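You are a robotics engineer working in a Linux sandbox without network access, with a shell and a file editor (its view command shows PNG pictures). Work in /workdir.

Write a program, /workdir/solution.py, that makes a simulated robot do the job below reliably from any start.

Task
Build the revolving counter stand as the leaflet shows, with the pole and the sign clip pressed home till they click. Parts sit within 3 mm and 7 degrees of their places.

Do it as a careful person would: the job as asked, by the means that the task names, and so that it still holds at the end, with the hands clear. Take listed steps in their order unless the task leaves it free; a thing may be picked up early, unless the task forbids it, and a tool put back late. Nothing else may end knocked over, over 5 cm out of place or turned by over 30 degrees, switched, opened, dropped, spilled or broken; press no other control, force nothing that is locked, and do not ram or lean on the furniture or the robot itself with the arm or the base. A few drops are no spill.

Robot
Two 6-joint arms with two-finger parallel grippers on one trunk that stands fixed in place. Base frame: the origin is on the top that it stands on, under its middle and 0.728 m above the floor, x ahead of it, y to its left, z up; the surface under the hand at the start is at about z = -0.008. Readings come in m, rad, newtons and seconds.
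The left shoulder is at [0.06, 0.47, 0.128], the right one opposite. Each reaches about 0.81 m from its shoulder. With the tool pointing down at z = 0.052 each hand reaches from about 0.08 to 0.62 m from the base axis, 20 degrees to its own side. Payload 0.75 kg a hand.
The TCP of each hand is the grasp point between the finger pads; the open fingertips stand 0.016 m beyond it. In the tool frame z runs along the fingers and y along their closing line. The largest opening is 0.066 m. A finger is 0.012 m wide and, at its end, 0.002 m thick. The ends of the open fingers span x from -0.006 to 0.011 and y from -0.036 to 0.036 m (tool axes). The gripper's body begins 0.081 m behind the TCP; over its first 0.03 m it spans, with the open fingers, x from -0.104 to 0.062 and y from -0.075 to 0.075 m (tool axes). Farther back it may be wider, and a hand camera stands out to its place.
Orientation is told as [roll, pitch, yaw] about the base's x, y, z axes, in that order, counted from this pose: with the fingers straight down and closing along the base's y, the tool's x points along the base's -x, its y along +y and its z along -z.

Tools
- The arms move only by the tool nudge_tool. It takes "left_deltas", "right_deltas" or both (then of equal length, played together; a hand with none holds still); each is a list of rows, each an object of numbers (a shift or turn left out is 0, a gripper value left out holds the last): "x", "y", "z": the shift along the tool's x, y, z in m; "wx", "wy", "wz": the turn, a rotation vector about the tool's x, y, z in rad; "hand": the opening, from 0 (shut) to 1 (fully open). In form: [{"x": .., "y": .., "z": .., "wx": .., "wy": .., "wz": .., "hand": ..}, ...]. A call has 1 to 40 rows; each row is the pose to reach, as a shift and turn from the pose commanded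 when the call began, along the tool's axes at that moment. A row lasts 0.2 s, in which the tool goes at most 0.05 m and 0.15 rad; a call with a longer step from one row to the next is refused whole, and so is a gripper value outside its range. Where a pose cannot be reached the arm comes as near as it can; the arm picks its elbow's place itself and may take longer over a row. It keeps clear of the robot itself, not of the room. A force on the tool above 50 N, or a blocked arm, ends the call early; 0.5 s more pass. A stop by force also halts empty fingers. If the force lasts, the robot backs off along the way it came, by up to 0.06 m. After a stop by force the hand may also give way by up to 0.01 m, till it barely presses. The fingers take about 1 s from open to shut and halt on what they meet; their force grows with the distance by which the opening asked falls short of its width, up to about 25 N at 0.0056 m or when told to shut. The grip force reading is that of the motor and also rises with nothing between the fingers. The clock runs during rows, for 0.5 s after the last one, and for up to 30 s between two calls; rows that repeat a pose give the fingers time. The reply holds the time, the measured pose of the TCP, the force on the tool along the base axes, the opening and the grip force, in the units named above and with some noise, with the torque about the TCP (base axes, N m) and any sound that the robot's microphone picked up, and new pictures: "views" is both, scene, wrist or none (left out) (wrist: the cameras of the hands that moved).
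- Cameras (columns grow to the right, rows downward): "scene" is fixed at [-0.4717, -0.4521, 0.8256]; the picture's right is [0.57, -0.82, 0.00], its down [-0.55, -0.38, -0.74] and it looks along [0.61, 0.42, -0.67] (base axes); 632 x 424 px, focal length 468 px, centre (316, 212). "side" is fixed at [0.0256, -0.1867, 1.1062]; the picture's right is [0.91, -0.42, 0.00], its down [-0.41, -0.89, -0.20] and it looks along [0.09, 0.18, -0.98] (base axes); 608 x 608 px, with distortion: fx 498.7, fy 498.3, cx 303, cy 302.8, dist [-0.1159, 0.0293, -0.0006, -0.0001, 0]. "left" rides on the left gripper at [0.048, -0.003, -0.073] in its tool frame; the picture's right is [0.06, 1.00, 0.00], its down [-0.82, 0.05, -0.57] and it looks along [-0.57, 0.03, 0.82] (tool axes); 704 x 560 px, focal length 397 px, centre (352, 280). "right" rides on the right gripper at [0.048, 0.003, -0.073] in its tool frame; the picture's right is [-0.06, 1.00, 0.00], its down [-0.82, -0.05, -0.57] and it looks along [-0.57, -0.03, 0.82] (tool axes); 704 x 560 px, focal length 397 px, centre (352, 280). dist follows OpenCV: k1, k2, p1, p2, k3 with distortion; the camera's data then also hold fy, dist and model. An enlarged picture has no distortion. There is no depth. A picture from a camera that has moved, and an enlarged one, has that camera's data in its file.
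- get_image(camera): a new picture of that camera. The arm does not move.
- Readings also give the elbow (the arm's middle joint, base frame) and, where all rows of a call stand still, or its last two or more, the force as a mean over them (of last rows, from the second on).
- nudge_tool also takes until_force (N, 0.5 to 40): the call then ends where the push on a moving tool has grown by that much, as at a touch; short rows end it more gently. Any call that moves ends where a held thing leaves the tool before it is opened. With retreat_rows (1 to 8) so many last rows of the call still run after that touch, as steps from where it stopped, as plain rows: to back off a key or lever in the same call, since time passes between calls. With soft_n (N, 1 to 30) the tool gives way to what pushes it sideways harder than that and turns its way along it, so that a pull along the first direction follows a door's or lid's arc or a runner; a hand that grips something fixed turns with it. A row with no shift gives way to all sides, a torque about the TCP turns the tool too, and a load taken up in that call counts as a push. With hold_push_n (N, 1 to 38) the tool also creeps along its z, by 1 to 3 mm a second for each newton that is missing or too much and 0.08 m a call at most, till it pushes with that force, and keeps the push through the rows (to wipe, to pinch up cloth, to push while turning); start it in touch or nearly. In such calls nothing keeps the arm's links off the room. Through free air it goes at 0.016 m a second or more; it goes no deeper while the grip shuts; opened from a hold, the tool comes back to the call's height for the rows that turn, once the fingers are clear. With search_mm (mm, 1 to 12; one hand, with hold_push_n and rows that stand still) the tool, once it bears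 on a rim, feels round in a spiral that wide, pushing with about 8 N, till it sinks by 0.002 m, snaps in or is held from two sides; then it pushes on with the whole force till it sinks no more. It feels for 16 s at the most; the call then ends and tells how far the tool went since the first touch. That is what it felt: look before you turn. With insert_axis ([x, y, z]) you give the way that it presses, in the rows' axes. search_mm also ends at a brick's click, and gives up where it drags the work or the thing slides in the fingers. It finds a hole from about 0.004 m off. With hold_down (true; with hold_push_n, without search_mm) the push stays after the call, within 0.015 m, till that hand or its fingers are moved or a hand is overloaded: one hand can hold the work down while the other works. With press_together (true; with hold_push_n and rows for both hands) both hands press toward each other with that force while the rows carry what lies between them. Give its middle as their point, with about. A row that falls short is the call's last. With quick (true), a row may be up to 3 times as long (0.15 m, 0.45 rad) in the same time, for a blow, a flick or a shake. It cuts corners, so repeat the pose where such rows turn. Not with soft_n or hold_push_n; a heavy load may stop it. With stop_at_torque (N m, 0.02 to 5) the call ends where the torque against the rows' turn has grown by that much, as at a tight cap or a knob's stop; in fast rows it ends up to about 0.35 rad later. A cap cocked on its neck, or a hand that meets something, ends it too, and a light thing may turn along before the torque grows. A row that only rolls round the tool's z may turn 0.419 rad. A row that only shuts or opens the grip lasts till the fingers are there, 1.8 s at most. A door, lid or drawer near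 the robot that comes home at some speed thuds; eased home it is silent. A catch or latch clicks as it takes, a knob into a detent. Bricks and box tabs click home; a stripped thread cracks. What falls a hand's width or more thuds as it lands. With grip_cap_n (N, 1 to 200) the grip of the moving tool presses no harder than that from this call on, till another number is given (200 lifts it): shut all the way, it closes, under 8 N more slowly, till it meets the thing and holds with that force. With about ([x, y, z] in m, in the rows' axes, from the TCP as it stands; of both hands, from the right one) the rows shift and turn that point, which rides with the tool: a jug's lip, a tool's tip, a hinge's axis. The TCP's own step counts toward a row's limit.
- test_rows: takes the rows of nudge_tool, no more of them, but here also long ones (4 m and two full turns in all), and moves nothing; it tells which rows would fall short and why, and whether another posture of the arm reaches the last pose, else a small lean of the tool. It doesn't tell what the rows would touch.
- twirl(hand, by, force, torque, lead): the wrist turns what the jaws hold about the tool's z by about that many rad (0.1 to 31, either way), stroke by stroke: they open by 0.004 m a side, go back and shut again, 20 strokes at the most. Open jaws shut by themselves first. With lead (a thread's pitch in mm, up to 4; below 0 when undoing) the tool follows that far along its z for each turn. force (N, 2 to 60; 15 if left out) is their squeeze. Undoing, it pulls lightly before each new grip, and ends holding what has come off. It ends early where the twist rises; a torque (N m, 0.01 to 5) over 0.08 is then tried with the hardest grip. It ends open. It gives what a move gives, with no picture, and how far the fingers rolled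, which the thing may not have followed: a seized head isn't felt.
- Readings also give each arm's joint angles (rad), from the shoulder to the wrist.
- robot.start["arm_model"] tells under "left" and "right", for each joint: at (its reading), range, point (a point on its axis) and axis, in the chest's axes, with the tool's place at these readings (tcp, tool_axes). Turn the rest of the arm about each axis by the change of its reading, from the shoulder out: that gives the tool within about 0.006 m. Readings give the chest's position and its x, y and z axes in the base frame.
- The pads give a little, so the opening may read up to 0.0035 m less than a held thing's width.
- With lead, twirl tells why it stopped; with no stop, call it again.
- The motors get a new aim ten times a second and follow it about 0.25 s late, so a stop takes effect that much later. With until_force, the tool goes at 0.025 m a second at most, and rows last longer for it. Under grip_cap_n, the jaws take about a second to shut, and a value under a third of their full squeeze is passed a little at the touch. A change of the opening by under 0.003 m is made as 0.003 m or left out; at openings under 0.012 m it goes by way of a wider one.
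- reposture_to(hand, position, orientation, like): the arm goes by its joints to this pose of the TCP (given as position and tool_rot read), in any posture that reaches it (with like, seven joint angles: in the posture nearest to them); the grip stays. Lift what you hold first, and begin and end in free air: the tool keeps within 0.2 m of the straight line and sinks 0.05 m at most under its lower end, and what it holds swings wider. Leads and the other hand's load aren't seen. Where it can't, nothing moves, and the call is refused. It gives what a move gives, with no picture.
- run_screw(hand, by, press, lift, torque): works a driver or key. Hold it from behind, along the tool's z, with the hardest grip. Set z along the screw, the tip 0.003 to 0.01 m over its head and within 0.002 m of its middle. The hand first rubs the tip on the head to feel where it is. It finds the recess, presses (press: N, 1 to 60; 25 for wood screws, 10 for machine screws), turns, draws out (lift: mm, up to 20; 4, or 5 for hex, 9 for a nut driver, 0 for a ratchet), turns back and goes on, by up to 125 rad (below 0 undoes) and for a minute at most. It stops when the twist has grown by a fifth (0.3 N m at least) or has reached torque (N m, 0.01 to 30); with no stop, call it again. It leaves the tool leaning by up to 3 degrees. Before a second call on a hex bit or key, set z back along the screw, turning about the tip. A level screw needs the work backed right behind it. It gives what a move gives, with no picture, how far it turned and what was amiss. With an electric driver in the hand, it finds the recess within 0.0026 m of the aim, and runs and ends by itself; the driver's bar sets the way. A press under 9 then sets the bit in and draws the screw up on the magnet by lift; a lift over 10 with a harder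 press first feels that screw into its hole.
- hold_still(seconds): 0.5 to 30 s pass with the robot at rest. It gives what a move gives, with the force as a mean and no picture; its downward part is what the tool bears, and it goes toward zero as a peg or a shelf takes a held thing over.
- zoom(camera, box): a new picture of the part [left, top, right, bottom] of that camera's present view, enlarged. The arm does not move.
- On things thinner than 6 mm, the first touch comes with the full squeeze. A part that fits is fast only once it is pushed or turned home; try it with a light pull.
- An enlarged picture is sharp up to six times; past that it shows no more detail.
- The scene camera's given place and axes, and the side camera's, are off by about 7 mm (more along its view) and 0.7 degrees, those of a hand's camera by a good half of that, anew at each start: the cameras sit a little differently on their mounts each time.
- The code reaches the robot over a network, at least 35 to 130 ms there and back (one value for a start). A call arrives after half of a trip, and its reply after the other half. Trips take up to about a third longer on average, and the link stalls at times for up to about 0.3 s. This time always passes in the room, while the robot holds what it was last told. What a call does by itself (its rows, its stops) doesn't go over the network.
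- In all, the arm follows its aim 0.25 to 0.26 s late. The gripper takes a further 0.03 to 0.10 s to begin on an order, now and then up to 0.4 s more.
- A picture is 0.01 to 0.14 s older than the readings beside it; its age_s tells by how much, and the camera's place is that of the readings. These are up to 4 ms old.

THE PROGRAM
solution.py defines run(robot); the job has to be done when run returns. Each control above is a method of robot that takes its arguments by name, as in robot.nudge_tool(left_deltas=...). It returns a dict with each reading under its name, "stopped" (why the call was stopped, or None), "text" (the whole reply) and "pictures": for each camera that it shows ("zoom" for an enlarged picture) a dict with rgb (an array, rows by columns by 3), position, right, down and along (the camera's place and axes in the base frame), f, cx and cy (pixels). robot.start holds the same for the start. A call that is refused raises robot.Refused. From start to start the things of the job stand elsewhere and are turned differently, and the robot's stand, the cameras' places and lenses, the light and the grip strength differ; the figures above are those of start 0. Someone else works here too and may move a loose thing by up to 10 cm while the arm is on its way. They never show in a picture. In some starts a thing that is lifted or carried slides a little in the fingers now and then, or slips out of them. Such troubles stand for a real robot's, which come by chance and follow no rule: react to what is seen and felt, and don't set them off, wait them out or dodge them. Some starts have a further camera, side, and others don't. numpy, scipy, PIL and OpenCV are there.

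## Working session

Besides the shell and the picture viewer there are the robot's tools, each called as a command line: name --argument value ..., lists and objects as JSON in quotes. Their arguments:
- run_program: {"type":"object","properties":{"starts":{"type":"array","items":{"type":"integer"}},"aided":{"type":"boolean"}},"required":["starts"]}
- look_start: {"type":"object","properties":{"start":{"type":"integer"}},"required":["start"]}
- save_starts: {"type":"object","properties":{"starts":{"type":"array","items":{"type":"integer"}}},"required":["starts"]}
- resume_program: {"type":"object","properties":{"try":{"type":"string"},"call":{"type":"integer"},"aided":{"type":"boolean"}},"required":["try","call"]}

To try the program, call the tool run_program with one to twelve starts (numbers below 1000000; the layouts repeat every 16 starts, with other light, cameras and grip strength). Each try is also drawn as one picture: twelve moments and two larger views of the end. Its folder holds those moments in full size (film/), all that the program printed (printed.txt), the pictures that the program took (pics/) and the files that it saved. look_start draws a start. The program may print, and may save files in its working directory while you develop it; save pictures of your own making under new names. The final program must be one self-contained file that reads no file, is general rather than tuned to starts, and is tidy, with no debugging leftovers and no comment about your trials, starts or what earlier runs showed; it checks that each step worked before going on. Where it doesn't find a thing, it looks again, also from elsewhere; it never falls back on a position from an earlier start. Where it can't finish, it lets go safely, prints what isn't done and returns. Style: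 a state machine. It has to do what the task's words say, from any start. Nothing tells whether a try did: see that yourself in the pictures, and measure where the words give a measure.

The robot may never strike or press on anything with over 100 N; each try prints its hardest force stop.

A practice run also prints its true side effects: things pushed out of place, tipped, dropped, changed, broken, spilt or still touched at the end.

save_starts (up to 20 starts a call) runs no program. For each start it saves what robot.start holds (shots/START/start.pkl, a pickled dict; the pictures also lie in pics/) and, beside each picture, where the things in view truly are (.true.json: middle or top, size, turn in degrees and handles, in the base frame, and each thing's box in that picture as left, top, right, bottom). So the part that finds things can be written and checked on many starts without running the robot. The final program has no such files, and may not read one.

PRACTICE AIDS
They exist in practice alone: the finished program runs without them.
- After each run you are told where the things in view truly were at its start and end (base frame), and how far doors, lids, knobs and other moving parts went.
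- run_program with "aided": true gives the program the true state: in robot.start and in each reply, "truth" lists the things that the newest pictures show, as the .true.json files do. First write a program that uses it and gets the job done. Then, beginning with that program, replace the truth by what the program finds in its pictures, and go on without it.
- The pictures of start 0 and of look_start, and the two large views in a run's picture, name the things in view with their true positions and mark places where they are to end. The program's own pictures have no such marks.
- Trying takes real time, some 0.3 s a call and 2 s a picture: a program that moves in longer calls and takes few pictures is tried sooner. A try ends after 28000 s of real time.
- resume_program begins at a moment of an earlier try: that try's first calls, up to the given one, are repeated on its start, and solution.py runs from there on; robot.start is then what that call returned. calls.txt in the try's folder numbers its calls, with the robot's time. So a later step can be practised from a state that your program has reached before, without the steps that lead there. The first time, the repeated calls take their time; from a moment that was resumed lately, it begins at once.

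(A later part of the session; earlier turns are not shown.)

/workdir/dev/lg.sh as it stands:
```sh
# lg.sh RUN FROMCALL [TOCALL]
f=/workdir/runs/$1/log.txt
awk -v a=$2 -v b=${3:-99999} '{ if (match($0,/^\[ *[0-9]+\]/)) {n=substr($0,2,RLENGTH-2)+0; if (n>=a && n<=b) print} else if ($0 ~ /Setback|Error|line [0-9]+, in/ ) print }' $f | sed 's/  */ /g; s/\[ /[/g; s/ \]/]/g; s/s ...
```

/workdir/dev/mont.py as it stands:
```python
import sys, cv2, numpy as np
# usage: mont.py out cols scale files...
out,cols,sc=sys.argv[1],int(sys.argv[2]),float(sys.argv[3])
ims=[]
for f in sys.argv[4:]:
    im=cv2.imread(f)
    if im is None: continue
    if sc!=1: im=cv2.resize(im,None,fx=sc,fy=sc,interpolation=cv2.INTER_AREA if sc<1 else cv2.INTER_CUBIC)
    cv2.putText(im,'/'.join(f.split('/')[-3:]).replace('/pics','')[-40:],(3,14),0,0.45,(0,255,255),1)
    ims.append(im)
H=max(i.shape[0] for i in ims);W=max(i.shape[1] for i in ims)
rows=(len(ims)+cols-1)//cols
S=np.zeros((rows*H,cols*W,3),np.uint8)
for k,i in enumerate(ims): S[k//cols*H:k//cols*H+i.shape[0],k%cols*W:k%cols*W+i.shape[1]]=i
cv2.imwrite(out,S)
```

```bash
cd /workdir/dev && bash lg.sh 039_start131 318 336 | cut -c1-150 | grep -v "hub\|stand pole\| pole\|ring"; bash lg.sh 038_start134 326 367 | cut -c1-150 | grep -v "hub\|stand pole\| pole\|ring\|clip"; cd ../runs/039_start131; python3 ../../dev/mont.py ../../dev/m.png 3 0.7 v109.jpg v111.jpg v112.jpg v110.jpg v113.jpg v114.jpg
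```

```text
[318] == approach sign card
[320] v107 r sign card 0.89 n 96 sur 2.4 moved [-2. -1.8 0.1] [0.1 -0.5 -0.4] off [-0.2 3.3 1.3]
[320] == grasp sign card
[321] glide miss [0.4 1.6 -0.2] [0.3 -0.1 0.1] F [-8.9 -4.2 4.5]
[322] v108 r sign card 0.83 n 38 sur 1.1 moved [-0.3 0. 1.1] [-0.1 -0.1 0.] off [0.1 4.2 0.7]
[323] glide miss [2.2 1.7 0.5] [0.3 -0.1 0.2] F [-8.7 -5.2 5.9]
[325] settle 2 from [2.2 1.7 0.5] to [1. 1.3 1.3] [0.5 -0.1 0.6]
[326] fingers 0.0 -> 1.4
[326] == lift sign card
[327] glide miss [-0.2 -0.1 -0.3] [-0. 0.3 0.1] F [1.1 4.1 -12.]
[328] v109 r sign card 0.84 n 48 sur 1.1 moved [-1.1 0. 0.8] [-0.1 -0.1 0.1] off [0.9 5.6 1.4]
[328] == carry sign card
[330] v110 r sign card 0.71 n 89 sur 1.8 moved [-1.6 0.2 1.2] [-0.2 -0.3 -0.3] off [-3.3 7.3 1.4]
[333] v111 r sign clip 0.84 n 91 sur 0.9 moved [-0.1 0.1 0.4] [-0.2 -0.1 -0.] off [-4.2 2.9 -0.6]
[333] v112 l sign clip 0.90 n 187 sur 1.2 moved [-0.4 -0.7 -0.] [-0. 0.1 -0.] off [-4.3 2.5 -0.4]
[333] v111 r sign card 0.77 n 51 sur 3.5 moved [-9.1 0.1 -13.3] [0. -3.3 0.4] off [-5.3 -0.1 16.7]
[333] v112 l sign card 0.91 n 68 sur 2.6 moved [-12.2 -6. -6.6] [-0. 0.4 -0.3] off [-5.4 -0.4 14.7]
[333] TRIAL sign card 25 of 26 [0.79 0.8 0.56] max 0.84
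[334] glide miss [1.2 -0.1 -1.3] [-0.1 -0.2 -0.1] F [-0.6 10.4 7.4]
[334] == enter sign card
[336] v113 r sign clip 0.88 n 124 sur 1.1 moved [-0.2 0.5 0.] [0.1 -0.1 -0.] off [-4.7 1.3 -0.5]
[336] v114 l sign clip 0.66 n 187 sur 0.5 moved [0.1 -0.1 -0.2] [-0. -0. 0.2] off [-4.8 1.3 -0.5]
[336] v113 r sign card 0.89 n 46 sur 1.4 moved [26.6 0.1 11.3] [-0. 18.2 0.2] off [-4.3 3.6 -14.2]
[336] v114 l sign card REJECTED 0.67 merit 0.47 n 184/218
[336] TRIAL sign card 14 of 68 [0.5 0.52 0.75] max 0.78
[326] glide miss [-1.1 0.6 0.2] [-0.2 0. 0.1] F [2.2 -2.6 6.1]
[327] v108 r sign card 0.94 n 40 sur 1.7 moved [-1.2 -0.9 0.7] [0.2 -0. -0.3] off [6.9 3.7 2.4]
[328] glide miss [-0.9 -0.8 -0.1] [-0. -0.3 0.] F [3.2 -1.9 7.5]
[328] settle 0 from [-0.9 -0.8 -0.1] to [-0.9 -0.8 -0.1] [-0. -0.3 0.]
[329] fingers 0.0 -> 1.4
[329] == lift sign card
[330] glide miss [-0.5 -0.7 0.2] [-0.2 -0.1 -0.4] F [-1.8 1.8 -9.7]
[331] v109 r sign card 0.80 n 50 sur 1.3 moved [-1.5 0. 1.1] [-0. 0. 0.1] off [6.8 5.3 4.]
[331] == carry sign card
[333] v110 r sign card 0.81 n 50 sur 0.9 moved [-1.1 0. 0.8] [-0. -0.1 0.] off [4.9 10.5 1.9]
[336] v111 r sign card 0.80 n 36 sur 3.2 moved [-19.2 0.2 -9.3] [-0.3 -13.3 0.1] off [4. 5.7 22.9]
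[336] v112 l sign card 0.92 n 65 sur 3.9 moved [-12.6 -6.9 -7.6] [-1.2 0.4 -0.9] off [2.3 2.7 16.9]
[336] TRIAL sign card 25 of 68 [0.79 0.81 0.82] max 0.93
[337] glide miss [0.7 -1.3 -3.8] [-0.1 -0. -0.5] F [1.4 1.8 6.]
[337] == enter sign card
[339] v113 r sign card 0.64 n 34 sur 0.7 moved [-0.1 0.1 0.3] [-0. 0. -0.2] off [3. 3.6 17.2]
[339] v114 l sign card 0.54 n 128 sur 2.3 moved [-0.7 -0.5 0.5] [0.1 -0.1 0.1] off [3.3 2.4 17.4]
[345] settle 6 from [0.8 -0.3 -8.2] to [0.4 -0.6 -0.] [0.1 0.1 -0.1]
[346] nudge to [0.4 -0.3 -3.] [0.2 0.1 -0.1] h 17.4 F [-1. -8. -4.]
[347] nudge 2.5 to [0.5 -0.1 -3.6] [0.3 0.1 -0.1] h 17.0 F [0. 11. 17.]
[348] nudge 5.0 to [0.6 -0.3 -4.3] [-0.4 0.2 -0.2] h 17.3 F [-1. 8. 19.]
[351] v115 r sign card 0.90 n 40 sur 1.9 moved [22.8 -0.1 10.1] [0.2 12. -0.3] off [3.3 4.5 -8.5]
[351] v116 l sign card 0.64 n 181 sur 3.7 moved [10.7 1.8 11.3] [1.2 -0.1 1.1] off [4.5 3.5 1.2]
[351] TRIAL sign card 13 of 68 [0.49 0.52 0.49] max 0.78
[354] settle 3 from [-0.7 -0.5 13.2] to [-0.3 0. 0.9] [-0.1 0.7 0.3]
[355] nudge to [0.2 -0.3 1.] [0.1 0.7 0.] h 12.6 F [2. 11. 7.]
[356] nudge to [0.1 1.3 -0.1] [0.9 0.5 0.1] h 8.7 F [-1. -11. -7.]
[357] nudge to [0.1 -0.2 0.1] [0.7 0.7 -0.1] h 6.1 F [2. 11. 7.]
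[357] == lower sign card
[358] nudge to [-0.1 1. -1.] [1.1 0.2 0.4] h 3.1 F [0. -9. -4.]
[359] nudge to [-0.1 -0.5 -1.5] [0.7 0.3 0.1] h 1.2 F [2. 11. 8.]
[360] v117 r sign card 0.71 n 59 sur 1.0 moved [-0.1 0.2 0.2] [-0.1 -0. -0.2] off [4.6 4.2 1.2]
[360] == release sign card
[362] fingers 26.6 -> 26.3
[363] glide miss [1.3 -0.5 0.5] [0. 0.1 -0.2] F [0.7 1.3 -8.6]
[363] == check sign card
[365] v118 r sign card 0.82 n 52 sur 1.6 moved [-0.8 0.1 -1.3] [0.8 -0. -0.8] off [3.8 3. 1.6]
[365] v119 l sign card 0.77 n 202 sur 0.8 moved [-0.7 0.3 -1.] [-0.3 -1.1 0.7] off [4. 3.9 1.4]
[365] == finish sign card
[367] PRINT The stand is built.
[367] scale 1.0387 +- 0.0012 table 0.4
[367] left offsets [-2.7 0. -0.6 5.1 -3.1 -2.4] flex [0. 2.6 1.3 0.2 -4.3 0.] learned [4.7 1.4 0.3 2.5 1.6 2.1] [2.3 -5. -1.9 -1.6 -2.8 2.5]
[367] right offsets [-0.8 0.5 -0.6 1. 0. -3.] flex [0. -1.3 -1.6 -4. -5.3 0.] learned [3.7 -3.3 -0.3 0.5 -2. 3.3] [2.8 1.2 0.9 -3.2 -1.6 3.3]
[367] hook [171.4 127.2 238.] yaw 75.9 tilt [0.2 1.8] off [4.1 3.8 2.4]
[367] hook [160. 83.8 238.3] yaw -104.6 tilt [-1.6 -2.4] off [3.9 4.3 1.9]
[367] hook [187.4 99.7 238.4] yaw -14.6 tilt [1.4 -0.6] off [4. 2.6 2.9]
[367] hook [144.1 111.2 237.8] yaw 165.6 tilt [-2.9 1.] off [4.5 5.1 1.1]
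[367] foot [166.8 105.6 0.6] yaw 0.0 tilt [-0.1 -0.1] off [4.8 4.6 1.5]
[367] sign card [165.9 105.8 290.2] yaw 76.2 tilt [-1.4 0.2] off [4. 3.9 1.4]
[367] leaflet off [2.8 -1.5] dyaw -1.8 dwidth -15.0
[367] real 729 s, cpu 112 s
```

View /workdir/dev/m.png

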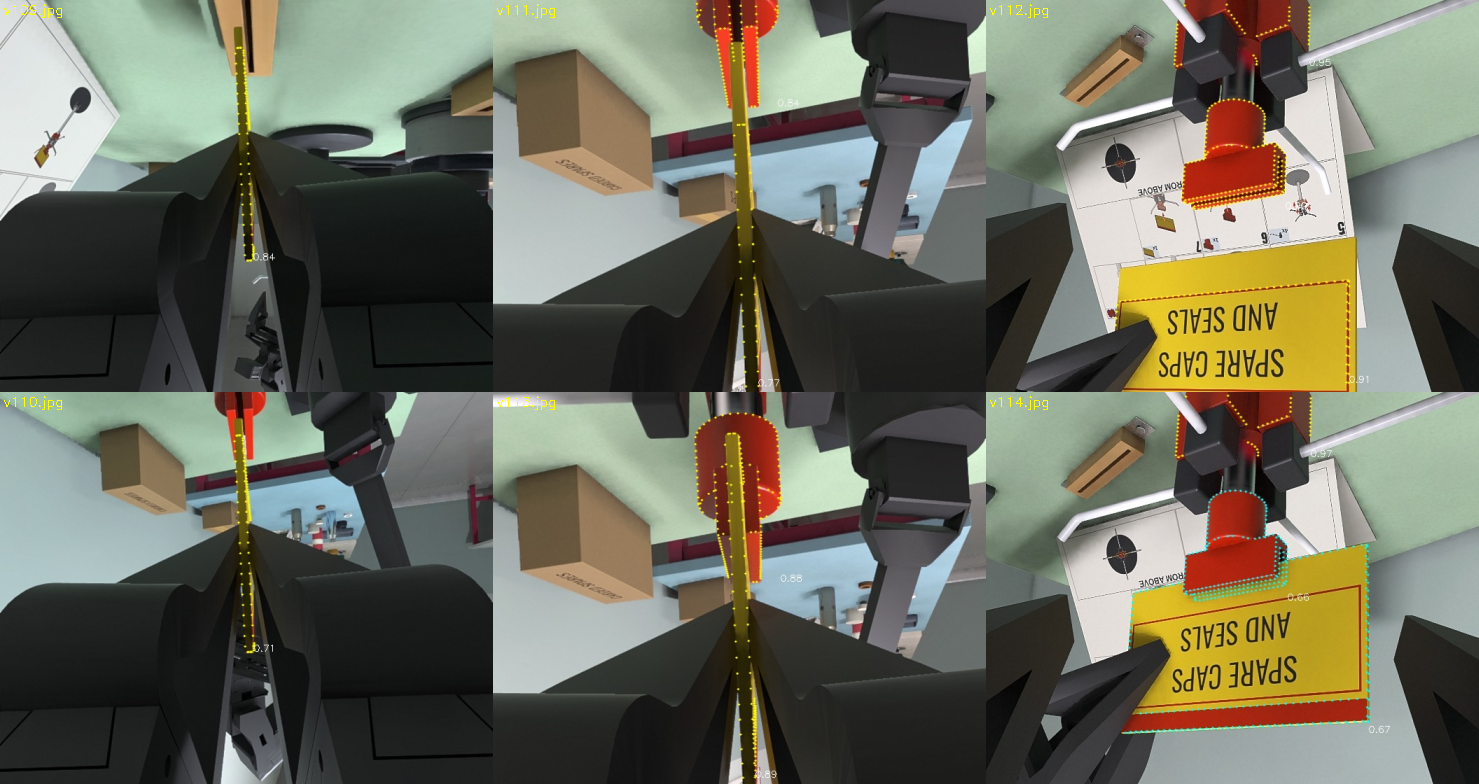

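```bash
cd /workdir/dev && cat src/s30_vision.py src/s50_belief.py
```

```text
# ---------------------------------------------------------------- fitting shapes to pictures

def ramp(x, low, high):
    return np.clip((x - low) / (high - low), 0, 1)


def colour_fit(rgb):
    """How well colours agree with each of the paints, from 0 to 1, along a new last axis."""
    r, g, b = rgb[..., 0] + 8, rgb[..., 1] + 8, rgb[..., 2] + 8
    top = np.maximum(np.maximum(r, g), b)
    low = np.minimum(np.minimum(r, g), b)
    return np.stack([np.ones_like(r),
                     ramp(r / g / np.maximum(g / b, 1) ** 0.6, 1.14, 1.36),
                     ramp(top, 50, 110) * ramp(low / top, 0.55, 0.75),
                     ramp(-top, -170, -115) * ramp(low / top, 0.5, 0.7),
                     ramp(g / b, 1.5, 2.1) * ramp(g / r, 0.5, 0.62),
                     ramp(r / b, 1.15, 1.45) * ramp(g / r, 0.5, 0.6) * ramp(r / g, 0.95, 1.05),
                     ramp(top, 45, 75)], -1)


class View:
    """A picture and its lens; pose is the camera's place as the robot reads it."""

    def __init__(self, picture):
        self.rgb = picture["rgb"]
        self.focal = float(picture["f"])
        self.centre = np.array([picture["cx"], picture["cy"]], float) - 0.5
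        u, _, v = np.linalg.svd(np.array([picture["right"], picture["down"], picture["along"]], float).T)
        self.pose = frame(u @ v, picture["position"])
        self.size = np.array(self.rgb.shape[1::-1])
        self.smooth = cv2.GaussianBlur(self.rgb.astype(np.float32), (0, 0), 0.8)

    def project(self, points):
        return points[..., :2] / np.maximum(points[..., 2:], 1e-4) * self.focal + self.centre

    def ray(self, pixel):
        xy = (np.asarray(pixel, float) - self.centre) / self.focal
        return np.concatenate([xy, np.ones(xy.shape[:-1] + (1,))], -1)

    def holds(self, pixels, margin=4):
        return np.all((pixels > margin) & (pixels < self.size - 1 - margin), -1)

    def sample(self, pixels):
        grid = pixels.reshape(len(pixels), -1, 2).astype(np.float32)
        values = cv2.remap(self.smooth, grid[..., 0], grid[..., 1], cv2.INTER_LINEAR, borderMode=cv2.BORDER_REPLICATE)
        return values.reshape(pixels.shape[:-1] + (-1,))


class Trace:
    """The visible edge samples of a shape at a pose in the camera's frame, and how they move with that pose."""

    def __init__(self, view, shape, pose, scale, blockers=()):
        eye = inv(pose)[:3, 3] / scale
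        points, tangent, normal, on, rim = shape.outline(eye)
        placed = apply(pose, points * scale)
        on &= placed[:, 2] > 0.02
        index = np.flatnonzero(on)
        index = index[~hidden(points[index], eye, shape.solids)]
        self.unhidden = len(index)
        index = index[view.holds(view.project(placed[index]))]
        index = index[~hidden(placed[index], np.zeros(3), blockers)]
        self.index, self.points, self.rim = index, placed[index], rim[index]
        self.colour, self.weight = shape.samples[index, 14].astype(int), shape.samples[index, 15]
        if abs(unit(eye)[2]) < 0.9:
            self.colour[self.colour == METAL] = PLAIN
        self.pixels = view.project(self.points)
        along = unit(view.project(self.points + tangent[index] @ pose[:3, :3].T * 1e-5) - self.pixels)
        outward = view.project(self.points + normal[index] @ pose[:3, :3].T * 1e-5) - self.pixels
        across = np.c_[-along[:, 1], along[:, 0]]
        self.along = along
        self.across = across * np.where(np.sum(across * outward, 1) < 0, -1, 1)[:, None]
        shift = np.stack([view.project(self.points + axis * 1e-6) - self.pixels for axis in np.eye(3)], -1) / 1e-6
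        self.motion = np.concatenate([shift, np.cross((self.points - pose[:3, 3])[:, None], shift)], -1)
        self.slope = np.einsum("ni,nij->nj", self.across, self.motion)
        self.pixel_size = self.points[:, 2] / view.focal
        self.blur = np.hypot(0.45, np.where(self.rim, 0.03 * MM, 0.03 * MM + 0.35 * shape.samples[index, 12])
                             / self.pixel_size)

    def edges(self, view, reach):
        """The offsets of the few best edges across each sample within reach pixels, their strengths and merits."""
        steps = np.arange(-reach - 3, reach + 4)
        span = np.clip(0.45 * MM / self.pixel_size, 0.7, 3.0)[:, None, None] * np.arange(-2, 3)[:, None]
        grid = (self.pixels[:, None, None] + steps[:, None, None] * self.across[:, None, None]
                + (span * self.along[:, None])[:, None])
        profile = view.sample(grid).mean(2)
        paint = np.take_along_axis(colour_fit(profile), self.colour[:, None, None], 2)[..., 0]
        level = np.log(profile + 25)
        change = level[:, 2:] - level[:, :-2]
        grey = change.mean(2)
        strength = np.sqrt(grey ** 2 + 2.0 * np.sum((change - grey[..., None]) ** 2, 2))
        left, middle, right = strength[:, 1:-3], strength[:, 2:-2], strength[:, 3:-1]
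        peak = (middle >= left) & (middle > right) & view.holds(grid[:, 3:-3, 2], 1)
        fine = 0.5 * (left - right) / np.minimum(left - 2 * middle + right, -1e-9)
        inside = np.maximum(paint[:, :-6], paint[:, 1:-5])
        value = np.where(peak, middle * (0.25 + 0.75 * inside), 0)
        best = np.argsort(-value, 1)[:, :5]
        offset = np.take_along_axis(steps[3:-3] + np.clip(fine, -0.5, 0.5), best, 1)
        sure = peak * ramp(middle, 0.5 * EDGE_FLOOR, 2.5 * EDGE_FLOOR) * (0.4 + 0.6 * ramp(inside, 0, 0.6))
        return offset, np.take_along_axis(value, best, 1), np.take_along_axis(sure, best, 1)


class Fit:
    """A pose in the camera's frame, what the edges alone tell about it, and the share of the edges that were found."""

    def __init__(self, pose, scale):
        self.pose, self.scale = pose, scale
        self.info = self.pull = None
        self.share, self.count, self.unhidden = 0.0, 0, 0


EDGE_FLOOR = 0.035


def refine(view, shape, pose, scale, prior, prior_cov, screens, windows):
    """Draw the shape's edges onto the picture's edges, in ever narrower windows (pixels)."""
    prior_info, fit = np.linalg.inv(prior_cov), Fit(pose, scale)
    for window in windows:
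        trace = Trace(view, shape, fit.pose, scale, screens)
        if len(trace.index) < 8:
            return Fit(pose, scale)
        width = np.maximum(window, 2.2 * trace.blur)
        offset, value, sure = trace.edges(view, int(2.5 * width.max()) + 1)
        start, step = gap(fit.pose, prior), np.zeros(6)
        for narrowing in (1.0, 1.0, 0.8, 0.6, 0.5):
            miss = offset - (trace.slope @ step)[:, None]
            scope = np.maximum(width * narrowing, 2.0 * trace.blur)
            near = np.exp(-0.5 * (miss / scope[:, None]) ** 2)
            pick = np.argmax(np.sqrt(value) * near, 1)[:, None]
            miss, near, found = (np.take_along_axis(a, pick, 1)[:, 0] for a in (miss, near, sure))
            trust = trace.weight * found * near / (trace.blur ** 2 + (0.25 * scope) ** 2)
            info, pull = trace.slope.T @ (trace.slope * trust[:, None]), trace.slope.T @ (trust * miss)
            change = np.linalg.solve(info + prior_info, pull - prior_info @ (start + step))
            step += change
        agree = found * np.exp(-0.5 * (miss / (2.2 * trace.blur)) ** 2)
        fit.pose, fit.info, fit.pull = stepped(fit.pose, step), info, pull - info @ change
        fit.share, fit.count, fit.unhidden = agree @ trace.weight / trace.weight.sum(), len(agree), trace.unhidden
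    return fit


def edge_maps(view, shrink):
    """Edge strength by direction, and the fit of the paints, in a picture shrunk by a factor."""
    small = cv2.resize(view.smooth, None, fx=1 / shrink, fy=1 / shrink, interpolation=cv2.INTER_AREA)
    level = np.log(small + 25)
    grey = level.mean(2, keepdims=True)
    level = np.concatenate([grey, 1.4 * (level - grey)], 2)
    dx, dy = cv2.Sobel(level, cv2.CV_32F, 1, 0, scale=0.25), cv2.Sobel(level, cv2.CV_32F, 0, 1, scale=0.25)
    xx, yy, xy = np.sum(dx * dx, 2), np.sum(dy * dy, 2), np.sum(dx * dy, 2)
    direction = 0.5 * np.arctan2(2 * xy, xx - yy)
    strength = (xx + yy) / (xx + yy + (2.5 * EDGE_FLOOR) ** 2)
    maps = [cv2.GaussianBlur(strength * np.maximum(np.cos(2 * direction - k * np.pi / 4), 0) ** 2, (0, 0), 0.9)
            for k in range(8)]
    return np.array(maps), np.moveaxis(colour_fit(small), -1, 0)


def overlay_score(trace, chosen, pixels, maps, shrink):
    """How well the chosen samples overlie edges of their direction and colour, for each set of their places."""
    (edges, paints), across = maps, trace.across[chosen]
    weight = trace.weight[chosen] * np.where(trace.rim[chosen], 1, 0.6)
    bins = np.round(np.arctan2(across[:, 1], across[:, 0]) * 8 / np.pi).astype(int) % 8
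    spots, limit = (pixels + 0.5) / shrink - 0.5, np.array(edges.shape[:0:-1]) - 1
    at = np.clip(np.round(spots).astype(int), 0, limit)
    inner = np.clip(np.round(spots - 1.2 * across).astype(int), 0, limit)
    paint = paints[trace.colour[chosen], inner[..., 1], inner[..., 0]]
    return (edges[bins, at[..., 1], at[..., 0]] * (0.3 + 0.7 * paint)) @ weight / weight.sum()


def search(view, shape, guess, scale, cov, screens):
    """The few poses around a guess at which the shape's edges best overlie the picture's, and how coarsely."""
    trace = Trace(view, shape, guess, scale, screens)
    if len(trace.index) < 8:
        return [], 1
    root = np.linalg.cholesky(cov)
    chosen = np.unique(np.linspace(0, len(trace.index) - 1, 120).astype(int))
    motion = trace.motion[chosen] @ root
    effect = np.einsum("nij,nik->jk", motion, motion) / len(chosen)
    shrink = float(np.clip(np.sqrt(np.trace(effect) / 2) / 5, 1, max(1, np.ptp(trace.pixels, axis=0).max() / 45)))
    maps = edge_maps(view, shrink)
    sizes, axes = np.linalg.eigh(effect / shrink ** 2)
    sizes = np.sqrt(np.maximum(sizes, 1e-9))
    random = np.random.default_rng(1)
    draws = np.vstack([np.zeros(6), 1.3 * random.standard_normal((4000, 6))])
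    for width, count in ((2.0, 40), (1.2, 24), (0.7, 12), (0.4, 8), (0, 3)):
        pixels = trace.pixels[chosen] + (draws @ motion.reshape(-1, 6).T).reshape(len(draws), -1, 2)
        scores = overlay_score(trace, chosen, pixels, maps, shrink) - 0.002 * np.sum(draws ** 2, 1)
        pool, leaders = draws[np.argsort(-scores)[:600]], []
        while len(pool) and len(leaders) < count:
            leaders.append(pool[0])
            pool = pool[np.linalg.norm((pool - pool[0]) @ axes * sizes, axis=1) > 2.0]
        leaders = np.array(leaders)
        jitter = random.standard_normal((len(leaders), 1500 // count, 6)) * np.minimum(width / sizes, 0.7)
        draws = np.vstack([leaders, (leaders[:, None] + jitter @ axes.T).reshape(-1, 6)])
    return [stepped(guess, root @ draw) for draw in leaders], shrink


def locate(view, shape, guess, scale, cov, screens=()):
    """Search around the guess, and refine the best finds."""
    poses, shrink = search(view, shape, guess, scale, cov, screens)
    windows = [w for w in (2.5 * shrink, 1.5 * shrink, shrink) if w > 2] + [2, 1.5]
    fits = [refine(view, shape, pose, scale, guess, cov, screens, windows) for pose in poses + [guess]]
    info = np.linalg.inv(cov)
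    return max(fits, key=lambda fit: fit.share - 0.004 * gap(fit.pose, guess) @ info @ gap(fit.pose, guess))


# ---------------------------------------------------------------- what the robot believes

class Belief:
    """One Kalman filter over the things' poses, their common scale, the joints' errors and the cameras' mounts."""

    def __init__(self):
        self.cov, self.members = np.zeros((1, 1)) + 0.05 ** 2, []
        self.scale = 1.0

    def enrol(self, member, size):
        count = len(self.cov)
        self.cov = np.pad(self.cov, (0, size))
        self.members.append(member)
        return slice(count, count + size)

    def reset(self, slot, cov):
        self.cov[slot, :] = self.cov[:, slot] = 0
        self.cov[slot, slot] = cov

    def save(self):
        return self.cov.copy(), self.scale, [dict(vars(member)) for member in self.members]

    def restore(self, saved):
        self.cov, self.scale = saved[0].copy(), saved[1]
        for member, fields in zip(self.members, saved[2]):
            vars(member).update(fields)

    def relation(self, node, other):
        """The node's pose in the frame of another, and how that pose changes with the state."""
        pose, base = node.pose, other.pose
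        slope = np.kron(np.eye(2), base[:3, :3].T) @ (node.motion(pose[:3, 3]) - other.motion(pose[:3, 3]))
        return inv(base) @ pose, slope

    def doubt(self, node, other):
        slope = self.relation(node, other)[1]
        return slope @ self.cov @ slope.T

    def expected(self, node, camera, scale):
        """Where a shape drawn at the given scale would seem to be; the fingers have no kind and no scale."""
        pose, slope = self.relation(node, camera)
        if node.kind:
            pose[:3, 3] *= scale / self.scale
            slope[:3, 0] -= pose[:3, 3]
        return pose, slope

    def weigh(self, node, camera, fit):
        """A fit as information and pull, tempered by what a model of edges cannot know."""
        pose, slope = self.expected(node, camera, fit.scale)
        ray, distance = unit(pose[:3, 3]), np.linalg.norm(pose[:3, 3])
        floor = spread(0.05 + 0.6 * distance, 0.25)
        floor[:3, :3] += np.outer(ray, ray) * (0.004 * distance) ** 2
        temper = np.linalg.inv(6 * np.eye(6) + fit.info @ floor)
        return slope, temper @ fit.info, temper @ (fit.info @ gap(fit.pose, pose) + fit.pull)

    def surprise(self, node, camera, fit):
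        """About how many standard deviations the fit lies from what was expected."""
        slope, info, pull = self.weigh(node, camera, fit)
        cov = slope @ self.cov @ slope.T
        miss = np.linalg.solve(np.eye(6) + info @ cov, pull)
        return float(np.sqrt(max(miss @ cov @ miss, 0)))

    def update(self, node, camera, fit):
        prior, total = self.cov, np.zeros(len(self.cov))
        for _ in range(3):
            slope, info, pull = self.weigh(node, camera, fit)
            gain = prior @ slope.T @ np.linalg.inv(np.eye(6) + info @ slope @ prior @ slope.T)
            change = gain @ (pull + info @ slope @ total) - total
            total += change
            self.scale *= 1 + change[0]
            for member in self.members:
                member.correct(change[member.slot])
        cov = prior - gain @ info @ slope @ prior
        self.cov = (cov + cov.T) / 2


Berth = namedtuple("Berth", "parent local cov slack")


class Node:
    """A pose, estimated relative to what carries it; slack tells how it may have stirred there unseen."""

    def __init__(self, belief, kind, parent, local, cov, slack=None):
        self.belief, self.kind, self.slot = belief, kind, belief.enrol(self, 6)
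        self.attach(parent, local, cov, slack)

    def attach(self, parent, local, cov, slack=None):
        self.parent, self.local, self.slack = parent, local, cov if slack is None else slack
        self.lost = False
        self.belief.reset(self.slot, cov)

    def lineage(self):
        """This thing and the things that bear it."""
        return [self] + (self.parent.lineage() if self.parent.kind else [])

    def loosen(self, times=1.0):
        self.belief.cov[self.slot, self.slot] += self.slack * times ** 2

    def correct(self, change):
        self.local = stepped(self.local, change)

    @property
    def pose(self):
        return self.local if self.parent is None else self.parent.pose @ self.local

    def motion(self, point):
        """How a point that rides on this node moves, and how the node turns, with the filter's state."""
        if self.parent is None:
            slope, axes = np.zeros((6, len(self.belief.cov))), np.eye(3)
        else:
            slope, axes = self.parent.motion(point), self.parent.pose[:3, :3]
        slope[:, self.slot] = np.block([[axes, np.cross(axes.T, point - self.pose[:3, 3]).T],
                                        [np.zeros((3, 3)), axes]])
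        return slope


class Camera(Node):
    """The camera on an arm's hand."""

    def __init__(self, arm):
        self.link, self.name, self.lens = arm.link, arm.side, View(arm.link.start["pictures"][arm.side])
        mount = inv(arm.chain.pose(arm.motors)) @ self.lens.pose
        super().__init__(arm.belief, None, arm, mount, turned_spread(spread((2.5, 2.5, 5), 0.3), mount[:3, :3]))

    def picture(self, point=None):
        """A new picture; where a point is given, it is enlarged around that."""
        lens = self.lens
        if point is not None:
            spot = apply(inv(self.pose), point)
            size = lens.size * (0.56 + 0.044 / max(spot[2], 1e-3)) * lens.focal / lens.size[1]
            if size[0] < 0.85 * lens.size[0]:
                corner = np.clip(lens.project(spot) - size / 2, 0, lens.size - size)
                box = np.r_[corner, corner + size].astype(int).tolist()
                return View(self.link.call("zoom", camera=self.name, box=box)["pictures"]["zoom"])
        return View(self.link.call("get_image", camera=self.name)["pictures"][self.name])
```

```bash
cd /workdir/dev && sed -n 1,175p src/s65_scene.py; cat th.py; sed -n 80,150p debug.py | cut -c1-260
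```

```text
# ---------------------------------------------------------------- the scene: looking, finding, obstacles

ORIGIN = np.eye(4)
MAST = [bar((0.005, 0, 0.05), (-0.22, 0, 0.8), 0.027), lump(ORIGIN, (0, 0, 0.06), (0.02, 0.02, 0.03), 0.018),
        lump(ORIGIN, (0, 0, 0.01), (0.025, 0.025, 0.012), 0.028), lump(ORIGIN, (0, 0, 0.04), (0.01, 0.01, 0), 0.04)]
ARM_BASE = (((-0.05, 0, -0.13), (0.16, 0.105, 0.004), 0.002), ((-0.04, 0, -0.105), (0.08, 0.04, 0.012), 0.028),
            ((0, 0, -0.104), (0.035, 0.035, 0.02), 0.072), ((0, 0, -0.02), (0, 0, 0), 0.048))
UNSEEN_HEIGHT = 0.285
LEAFLET_WIDTH, LEAFLET_LENGTH, LEAFLET_LEAN = 0.42, 0.297, 26 * DEG


def rest(height, lean=0.0, wobble=(0.1, 0.1)):
    """A way to rest: the pose over the table, and by how many degrees it may lean about the two level axes."""
    return frame(rot(EY * lean * DEG), EZ * height * MM), wobble


RESTS = {FOOT: rest(0), BLOCK: rest(0), RING: rest(0), HUB: rest(0), CLIP: rest(0),
         HOOK: rest(25, 3, (0.7, 1)), CARD: rest(5, 0, (2.5, 0.2))}
UPSIDE_DOWN = rest(HUB_HEIGHT, 180)[0]
ON_END = [rest(HUB_REACH, 90)[0] @ upright((0, 0, 0), k * np.pi / 2) for k in range(4)]
HOLDERS = {HOOK: ((-19, -24, -25), (19, 24, -0.5)), CARD: ((-64, -14, -5), (64, 14, 12))}


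def holder_shape(kind):
    """The bulk of what a kind stands in at first, if anything."""
    shape = Shape()
    if kind in HOLDERS:
        shape.block(*HOLDERS[kind])
    return shape


def widths(pixels):
    """How far pixels spread in each of four directions."""
    return np.ptp(pixels @ np.array([flat(k * np.pi / 4)[:2] for k in range(4)]).T, axis=0)


def table_hue(hues):
    """The hue of the table, which is the greenest large surface among the given hues."""
    if not len(hues):
        return -0.2
    greenest = np.median(hues[hues.sum(1) <= np.percentile(hues.sum(1), 40)], 0)
    return np.median(np.vstack([hues[np.linalg.norm(hues - greenest, axis=1) < 0.09], greenest]), 0)


def pallor(view):
    """How far each pixel is lighter than its surroundings, and less green than these unless it is overexposed."""
    around = cv2.resize(cv2.medianBlur(np.uint8(view.smooth[::4, ::4]), 21), tuple(view.size)) + 8.0
    room = np.clip(np.log(263 / around[..., [0, 2]].mean(2)) / 0.6, 0.2, 1)
    excess = np.log((view.smooth + 8) / around) / room[..., None]
    lighter = excess[..., [0, 2]].mean(2)
    pale = np.maximum(ramp(lighter - excess[..., 1], 0.02, 0.07), ramp(view.smooth.max(2), 235, 248))
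    return ramp(lighter, 0.08, 0.3) * pale


class Scene:
    """The arms, the cameras and the things, as far as they are known."""

    def __init__(self, link):
        self.belief = Belief()
        self.arms = [Arm(link, side, self.belief) for side in ("left", "right")]
        self.table = Node(self.belief, None, None, upright((0, 0, -0.005)), spread((0, 0, 6), 0))
        self.things, self.holders, self.leaflet, self.paper = [], {}, [], []
        for arm in self.arms:
            self.sight_fingers(arm, arm.camera.lens)

    def known(self):
        return [thing for thing in self.things if not any(node.lost for node in thing.lineage())]

    def of(self, kind):
        return [thing for thing in self.known() if thing.kind is kind]

    def other(self, arm):
        return self.arms[arm is self.arms[0]]

    # obstacles

    def space(self, arm, opening, skip=(), sink=0.0, coming=()):
        """What the arm and its load must avoid, with coming postures of the other arm; sink lowers the table."""
        obstacles, scale = MAST + self.leaflet, self.belief.scale
        for each in self.arms:
            obstacles += [lump(upright(each.chain.shoulder), *part) for part in ARM_BASE]
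        other = self.other(arm)
        for posture in (other.posture, *coming):
            (_, elbow, wrist, _), tool = other.chain.links(posture), other.chain.pose(posture)
            obstacles += [bar(other.chain.shoulder, elbow, 0.05), bar(elbow, wrist, 0.045),
                          lump(tool, (0, 0, -0.16), (0, 0, 0.04), 0.045),
                          lump(tool, (-0.021, 0, -0.105), (0.07, 0.06, 0.012), 0.016),
                          lump(tool, (0, 0, -0.036), (0.008, other.opening / 2 + 0.012, 0.04), 0.014)]
        for thing in self.things:
            if thing not in skip and thing.parent is not arm:
                obstacles += [lump(thing.pose, centre * scale, half * scale, radius)
                              for centre, half, radius in thing.kind.bulk]
        for owner, pose in self.holders.items():
            if owner not in skip:
                low, high = np.array(HOLDERS[owner.kind]) * MM * scale
                obstacles.append(lump(pose, (low + high) / 2, (high - low) / 2, 0.0))
        balls = hand_balls(opening)
        if arm.held and arm.held not in skip:
            balls = np.vstack([balls, load_balls(arm.held.kind, arm.held.local, scale)])
        return Space(arm.chain, balls, obstacles, self.table.pose[2, 3] - sink if self.leaflet else UNSEEN_HEIGHT)

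    def hands(self, camera):
        """The grippers as solids in the camera's frame."""
        return [solid for arm in self.arms
                for solid in moved_solids(finger_shape(arm.opening).screens, inv(camera.pose) @ arm.pose)]

    def screens(self, camera, pose, kind, thing=None):
        """The solids that may hide a thing at this pose in the camera's frame."""
        scale, back, solids = self.belief.scale, inv(camera.pose), self.hands(camera)
        spot = apply(pose, kind.mark * scale)
        for other in self.known():
            centre = apply(back @ other.pose, other.kind.mark * scale)
            nearest = spot * np.clip(centre @ spot / (spot @ spot), 0, 1)
            if other is not thing and np.linalg.norm(centre - nearest) < 0.6 * (kind.size + other.kind.size):
                solids += [(normals, offsets + 0.7 * MM)
                           for normals, offsets in moved_solids(other.kind.shape.solids, back @ other.pose, scale)]
        for owner, place in self.holders.items():
            solids += moved_solids(holder_shape(owner.kind).solids, back @ place, scale)
        return solids

    # looking at what is known

    def sight_fingers(self, arm, view):
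        guess, slope = self.belief.expected(arm, arm.camera, 1.0)
        cov = slope @ self.belief.cov @ slope.T + spread(0.3, 0.1)
        fit = locate(view, finger_shape(arm.opening), guess, 1.0, cov)
        if fit.share > 0.6:
            self.belief.update(arm, arm.camera, fit)

    def absorb(self, camera, view, thing, least):
        """Fit a thing in one picture and learn from a fit that is good enough; returns its merit and if it was."""
        belief = self.belief
        guess, slope = belief.expected(thing, camera, belief.scale)
        fit = locate(view, thing.kind.shape, guess, belief.scale, slope @ belief.cov @ slope.T + spread(0.3, 0.2),
                     self.screens(camera, guess, thing.kind, thing))
        if fit.count < 20:
            return None, False
        surprise = belief.surprise(thing, camera, fit)
        good = fit.share > least and surprise < 4.5
        if good:
            belief.update(thing, camera, fit)
        return fit.share - min(0.025 * max(surprise - 2, 0) ** 2, 0.3), good

    def sight(self, views, thing, stirs=(0, 1, 3), least=0.5, elsewhere=()):
        """Fit a thing in pictures of one moment, given with their cameras; tells whether it was seen.

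        It is also tried as stirred by so many times its slack, and at other poses on its parent. These count only
        where they fit clearly better, taking all the pictures together.
        """
        belief, start, trials = self.belief, self.belief.save(), []
        for local, stir in [(None, stir) for stir in stirs] + [(local, 4) for local in elsewhere]:
            if local is not None and max(trial[0] for trial in trials) > 0.68:
                break
            belief.restore(start)
            if local is None:
                for node in thing.lineage():
                    node.loosen(stir)
                for camera, _ in views if thing.parent not in self.arms else ():
                    camera.parent.loosen(1.5 * min(stir, 3))
            else:
                thing.local = local
                thing.loosen(stir)
            merits, goods = zip(*(self.absorb(camera, view, thing, least) for camera, view in views))
            shown = [merit for merit in merits if merit is not None]
            handicap = 0.025 * min(stir, 4) + 0.025 * (local is not None)
            trials.append(((sum(shown) + least * merits.count(None)) / len(views) - handicap,
                           any(goods) and max(shown) - handicap > least, belief.save()))
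            if any(goods) and min(shown) > 0.78:
                break
        _, seen, state = max(trials, key=lambda trial: trial[0])
        belief.restore(state if seen else start)
        self.note_holders()
        return seen
import sys,os
src=open('/workdir/solution.py').read()
exec(compile(src,'solution.py','exec'))
DEV['out']=open('/dev/null','w')
print=_print
def why(arm,space,poses):
    qs=arm.chain.solve_path(poses); c,r=arm_balls(arm.chain,qs,space.balls); best=((c[...,2]-space.floor-r).min(),'floor',int((c[...,2]-r).min(0).argmin()))
    for i,(ax,ce,h,ra) in enumerate(space.obstacles):
        d=np.linalg.norm(np.maximum(np.abs((c-ce)@ax)-h,0),axis=-1)-ra-r
        if d.min()<best[0]: best=(d.min(),i,int(d.min(0).argmin()))
    return 'slack %.2f clear %.0f obs %s ball %d'%(arm.chain.slack(qs,arm.terms[0]),best[0]*1e3,best[1],best[2]-5),qs[-1].round(2)
Scene.sight = sight
_overlap = Scene.overlap
def overlap(self, view, kind, fit, *a):
    o = _overlap(self, view, kind, fit, *a); DEV.get('verbose') and say('   v%03d' % DEV['n'], 'candidate', kind.name, 'share %.2f overlap %.2f' % (fit.share, o), 'px', view.project(fit.pose[:3, 3]).round()); return o
Scene.overlap = overlap
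_patches = Scene.patches
def patches(self, arm, view, k):
    r = _patches(self, arm, view, k); o = (view.rgb[..., ::-1] * 0.35).astype(np.uint8); o[r[2]] = (0, 90, 0)
    for k, c in ((DARK, (120, 0, 0)), (WOOD, (0, 110, 160)), (WHITE, (255, 255, 255)), (RED, (0, 0, 255)), (YELLOW, (0, 255, 255))): o[(r[3][..., k] > 0.3) & r[0]] = c
    o[~r[1]] //= 2
    if not hasattr(view, 'im'): DEV['n'] += 1; view.im = view.rgb[..., ::-1].copy(); view.name = 'v%03d.jpg' % DEV['n']
    cv2.imwrite('p' + view.name[1:], o); return r
Scene.patches = patches
_settle = Arm.settle
def settle(self, goal, point, tolerance, *a, **k):
    c = DEV['calls']; m0 = self.miss(goal, point); r = _settle(self, goal, point, tolerance, *a, **k); m = self.miss(goal, point)
    say('   settle', DEV['calls'] - c, 'from', mm(m0[:3]), 'to', mm(m[:3]), dg(m[3:])); return r
Arm.settle = settle
_learn = Arm.learn
def learn(self, way, before):
    DEV['moves'].append((self.side, way.copy(), before, self.motors, self.command, self.chain.weight_torque(self.motors), self.lag(self.motors, way))); _learn(self, way, before)
Arm.learn = learn
def freeze(job, path):
    names = {id(v): k for k, v in globals().items() if isinstance(v, Kind) or (isinstance(v, type) and v.__module__ == __name__)}
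    names.update({id(v): 'M:' + k.name for k, v in METHODS.items()})
    class Pk(pickle.Pickler):
        def persistent_id(s, o):
            if isinstance(o, Spy) or o is job.link.start or (isinstance(o, np.ndarray) and o.size > 200000): return 'none'
            return names.get(id(o))
    with open(path, 'wb') as f: Pk(f, 2).dump(job)
def thaw(path):
    class Un(pickle.Unpickler):
        def persistent_load(s, k): return None if k == 'none' else next(v for q, v in METHODS.items() if q.name == k[2:]) if k[:2] == 'M:' else globals()[k]
    return Un(open(path, 'rb')).load()
def traced(name):
    f = getattr(Job, name)
    def g(self, *a, **k):
        DEV['job'] = self; say('==', name, self.part.kind.name if self.part else '')
        if name in ('approach', 'carry', 'recover', 'turn_hub', 'finish'): freeze(self, 'job%03d.pkl' % DEV['calls'])
        return f(self, *a, **k)
    setattr(Job, name, g)
for name in 'choose_hand change_grip set_down turn_hub straighten_hook approach grasp lift carry enter lower press release check finish recover find put_back give_up'.split():
    if hasattr(Job, name): traced(name)
_nudge = Arm.nudge
def nudge(self, goal, point, tolerance, push=0.0, free=True):
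    m0 = self.miss(goal, point); _nudge(self, goal, point, tolerance, push, free); m = self.miss(goal, point)
    if not free: say('   nudge', push or '', 'to', mm(m[:3]), dg(m[3:]), 'h', mm(DEV['job'].height()), 'F', self.force.round())
Arm.nudge = nudge
_fingers = Arm.fingers
def fingers(self, opening): _fingers(self, opening); say('   fingers', mm(opening), '->', mm(self.opening))
Arm.fingers = fingers
_glide = Arm.glide
def glide(self, goal, *a, **k): _glide(self, goal, *a, **k); m = self.miss(goal, FINGERTIP); say('   glide miss', mm(m[:3]), dg(m[3:]), 'F', self.force)
Arm.glide = glide
_init = Scene.__init__
def init(self, robot): DEV['scene'] = self; _init(self, robot)
Scene.__init__ = init
def report():
    sc = DEV['scene']
    say('scale %.4f +- %.4f table' % (sc.belief.scale, np.sqrt(sc.belief.cov[0, 0])), mm(sc.table.pose[2, 3]))
    for a in sc.arms: say(a.side, 'offsets', dg(a.terms[0]), 'flex', mm(a.terms[1]), 'learned', mm(a.learned[1]), mm(a.learned[2]))
    for t in sc.things: say(t.kind.name.ljust(12), mm(t.pose[:3, 3]), 'yaw', dg(heading(t.pose[:3, 0])), 'tilt', dg(t.pose[:2, 2]), 'off', versus(t))
    for ax, c, h, r in sc.leaflet:
        foot = c - ax @ (h * [1, 0, 1]); e = [e for e in DEV['seen'] if e['name'] == 'leaflet']
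        if e:
            e = e[0]; n = flat(e['yaw'] * DEG + np.pi / 2); t = e['centre'] - n * e['size'][1] / 2
            say('leaflet off', mm([(foot - t) @ n, (foot - t) @ np.cross(EZ, n)]), 'dyaw', dg(heading(ax[:, 0]) - heading(n)), 'dwidth', mm(2 * h[1] - 0.02 - e['size'][0]))
NAMES = {'foot': ('cast stand foot', 25, 0), 'bearing ring': ('bearing ring', 6, 0), 'hub': ('hook hub', 13, 0), 'hook': ('display hook', 1.6, 42.3), 'sign card': ('sign card', 32.9, 0),
         'pole': ('stand pole', 125, 0), 'sign clip': ('sign clip', 18.6, 0), "pole's block": ('stand pole', 130, 0)}
def versus(t):
    name, z, x = NAMES[t.kind.name]; c = apply(t.pose, np.array([x, 0, z]) * MM * t.belief.scale)
```

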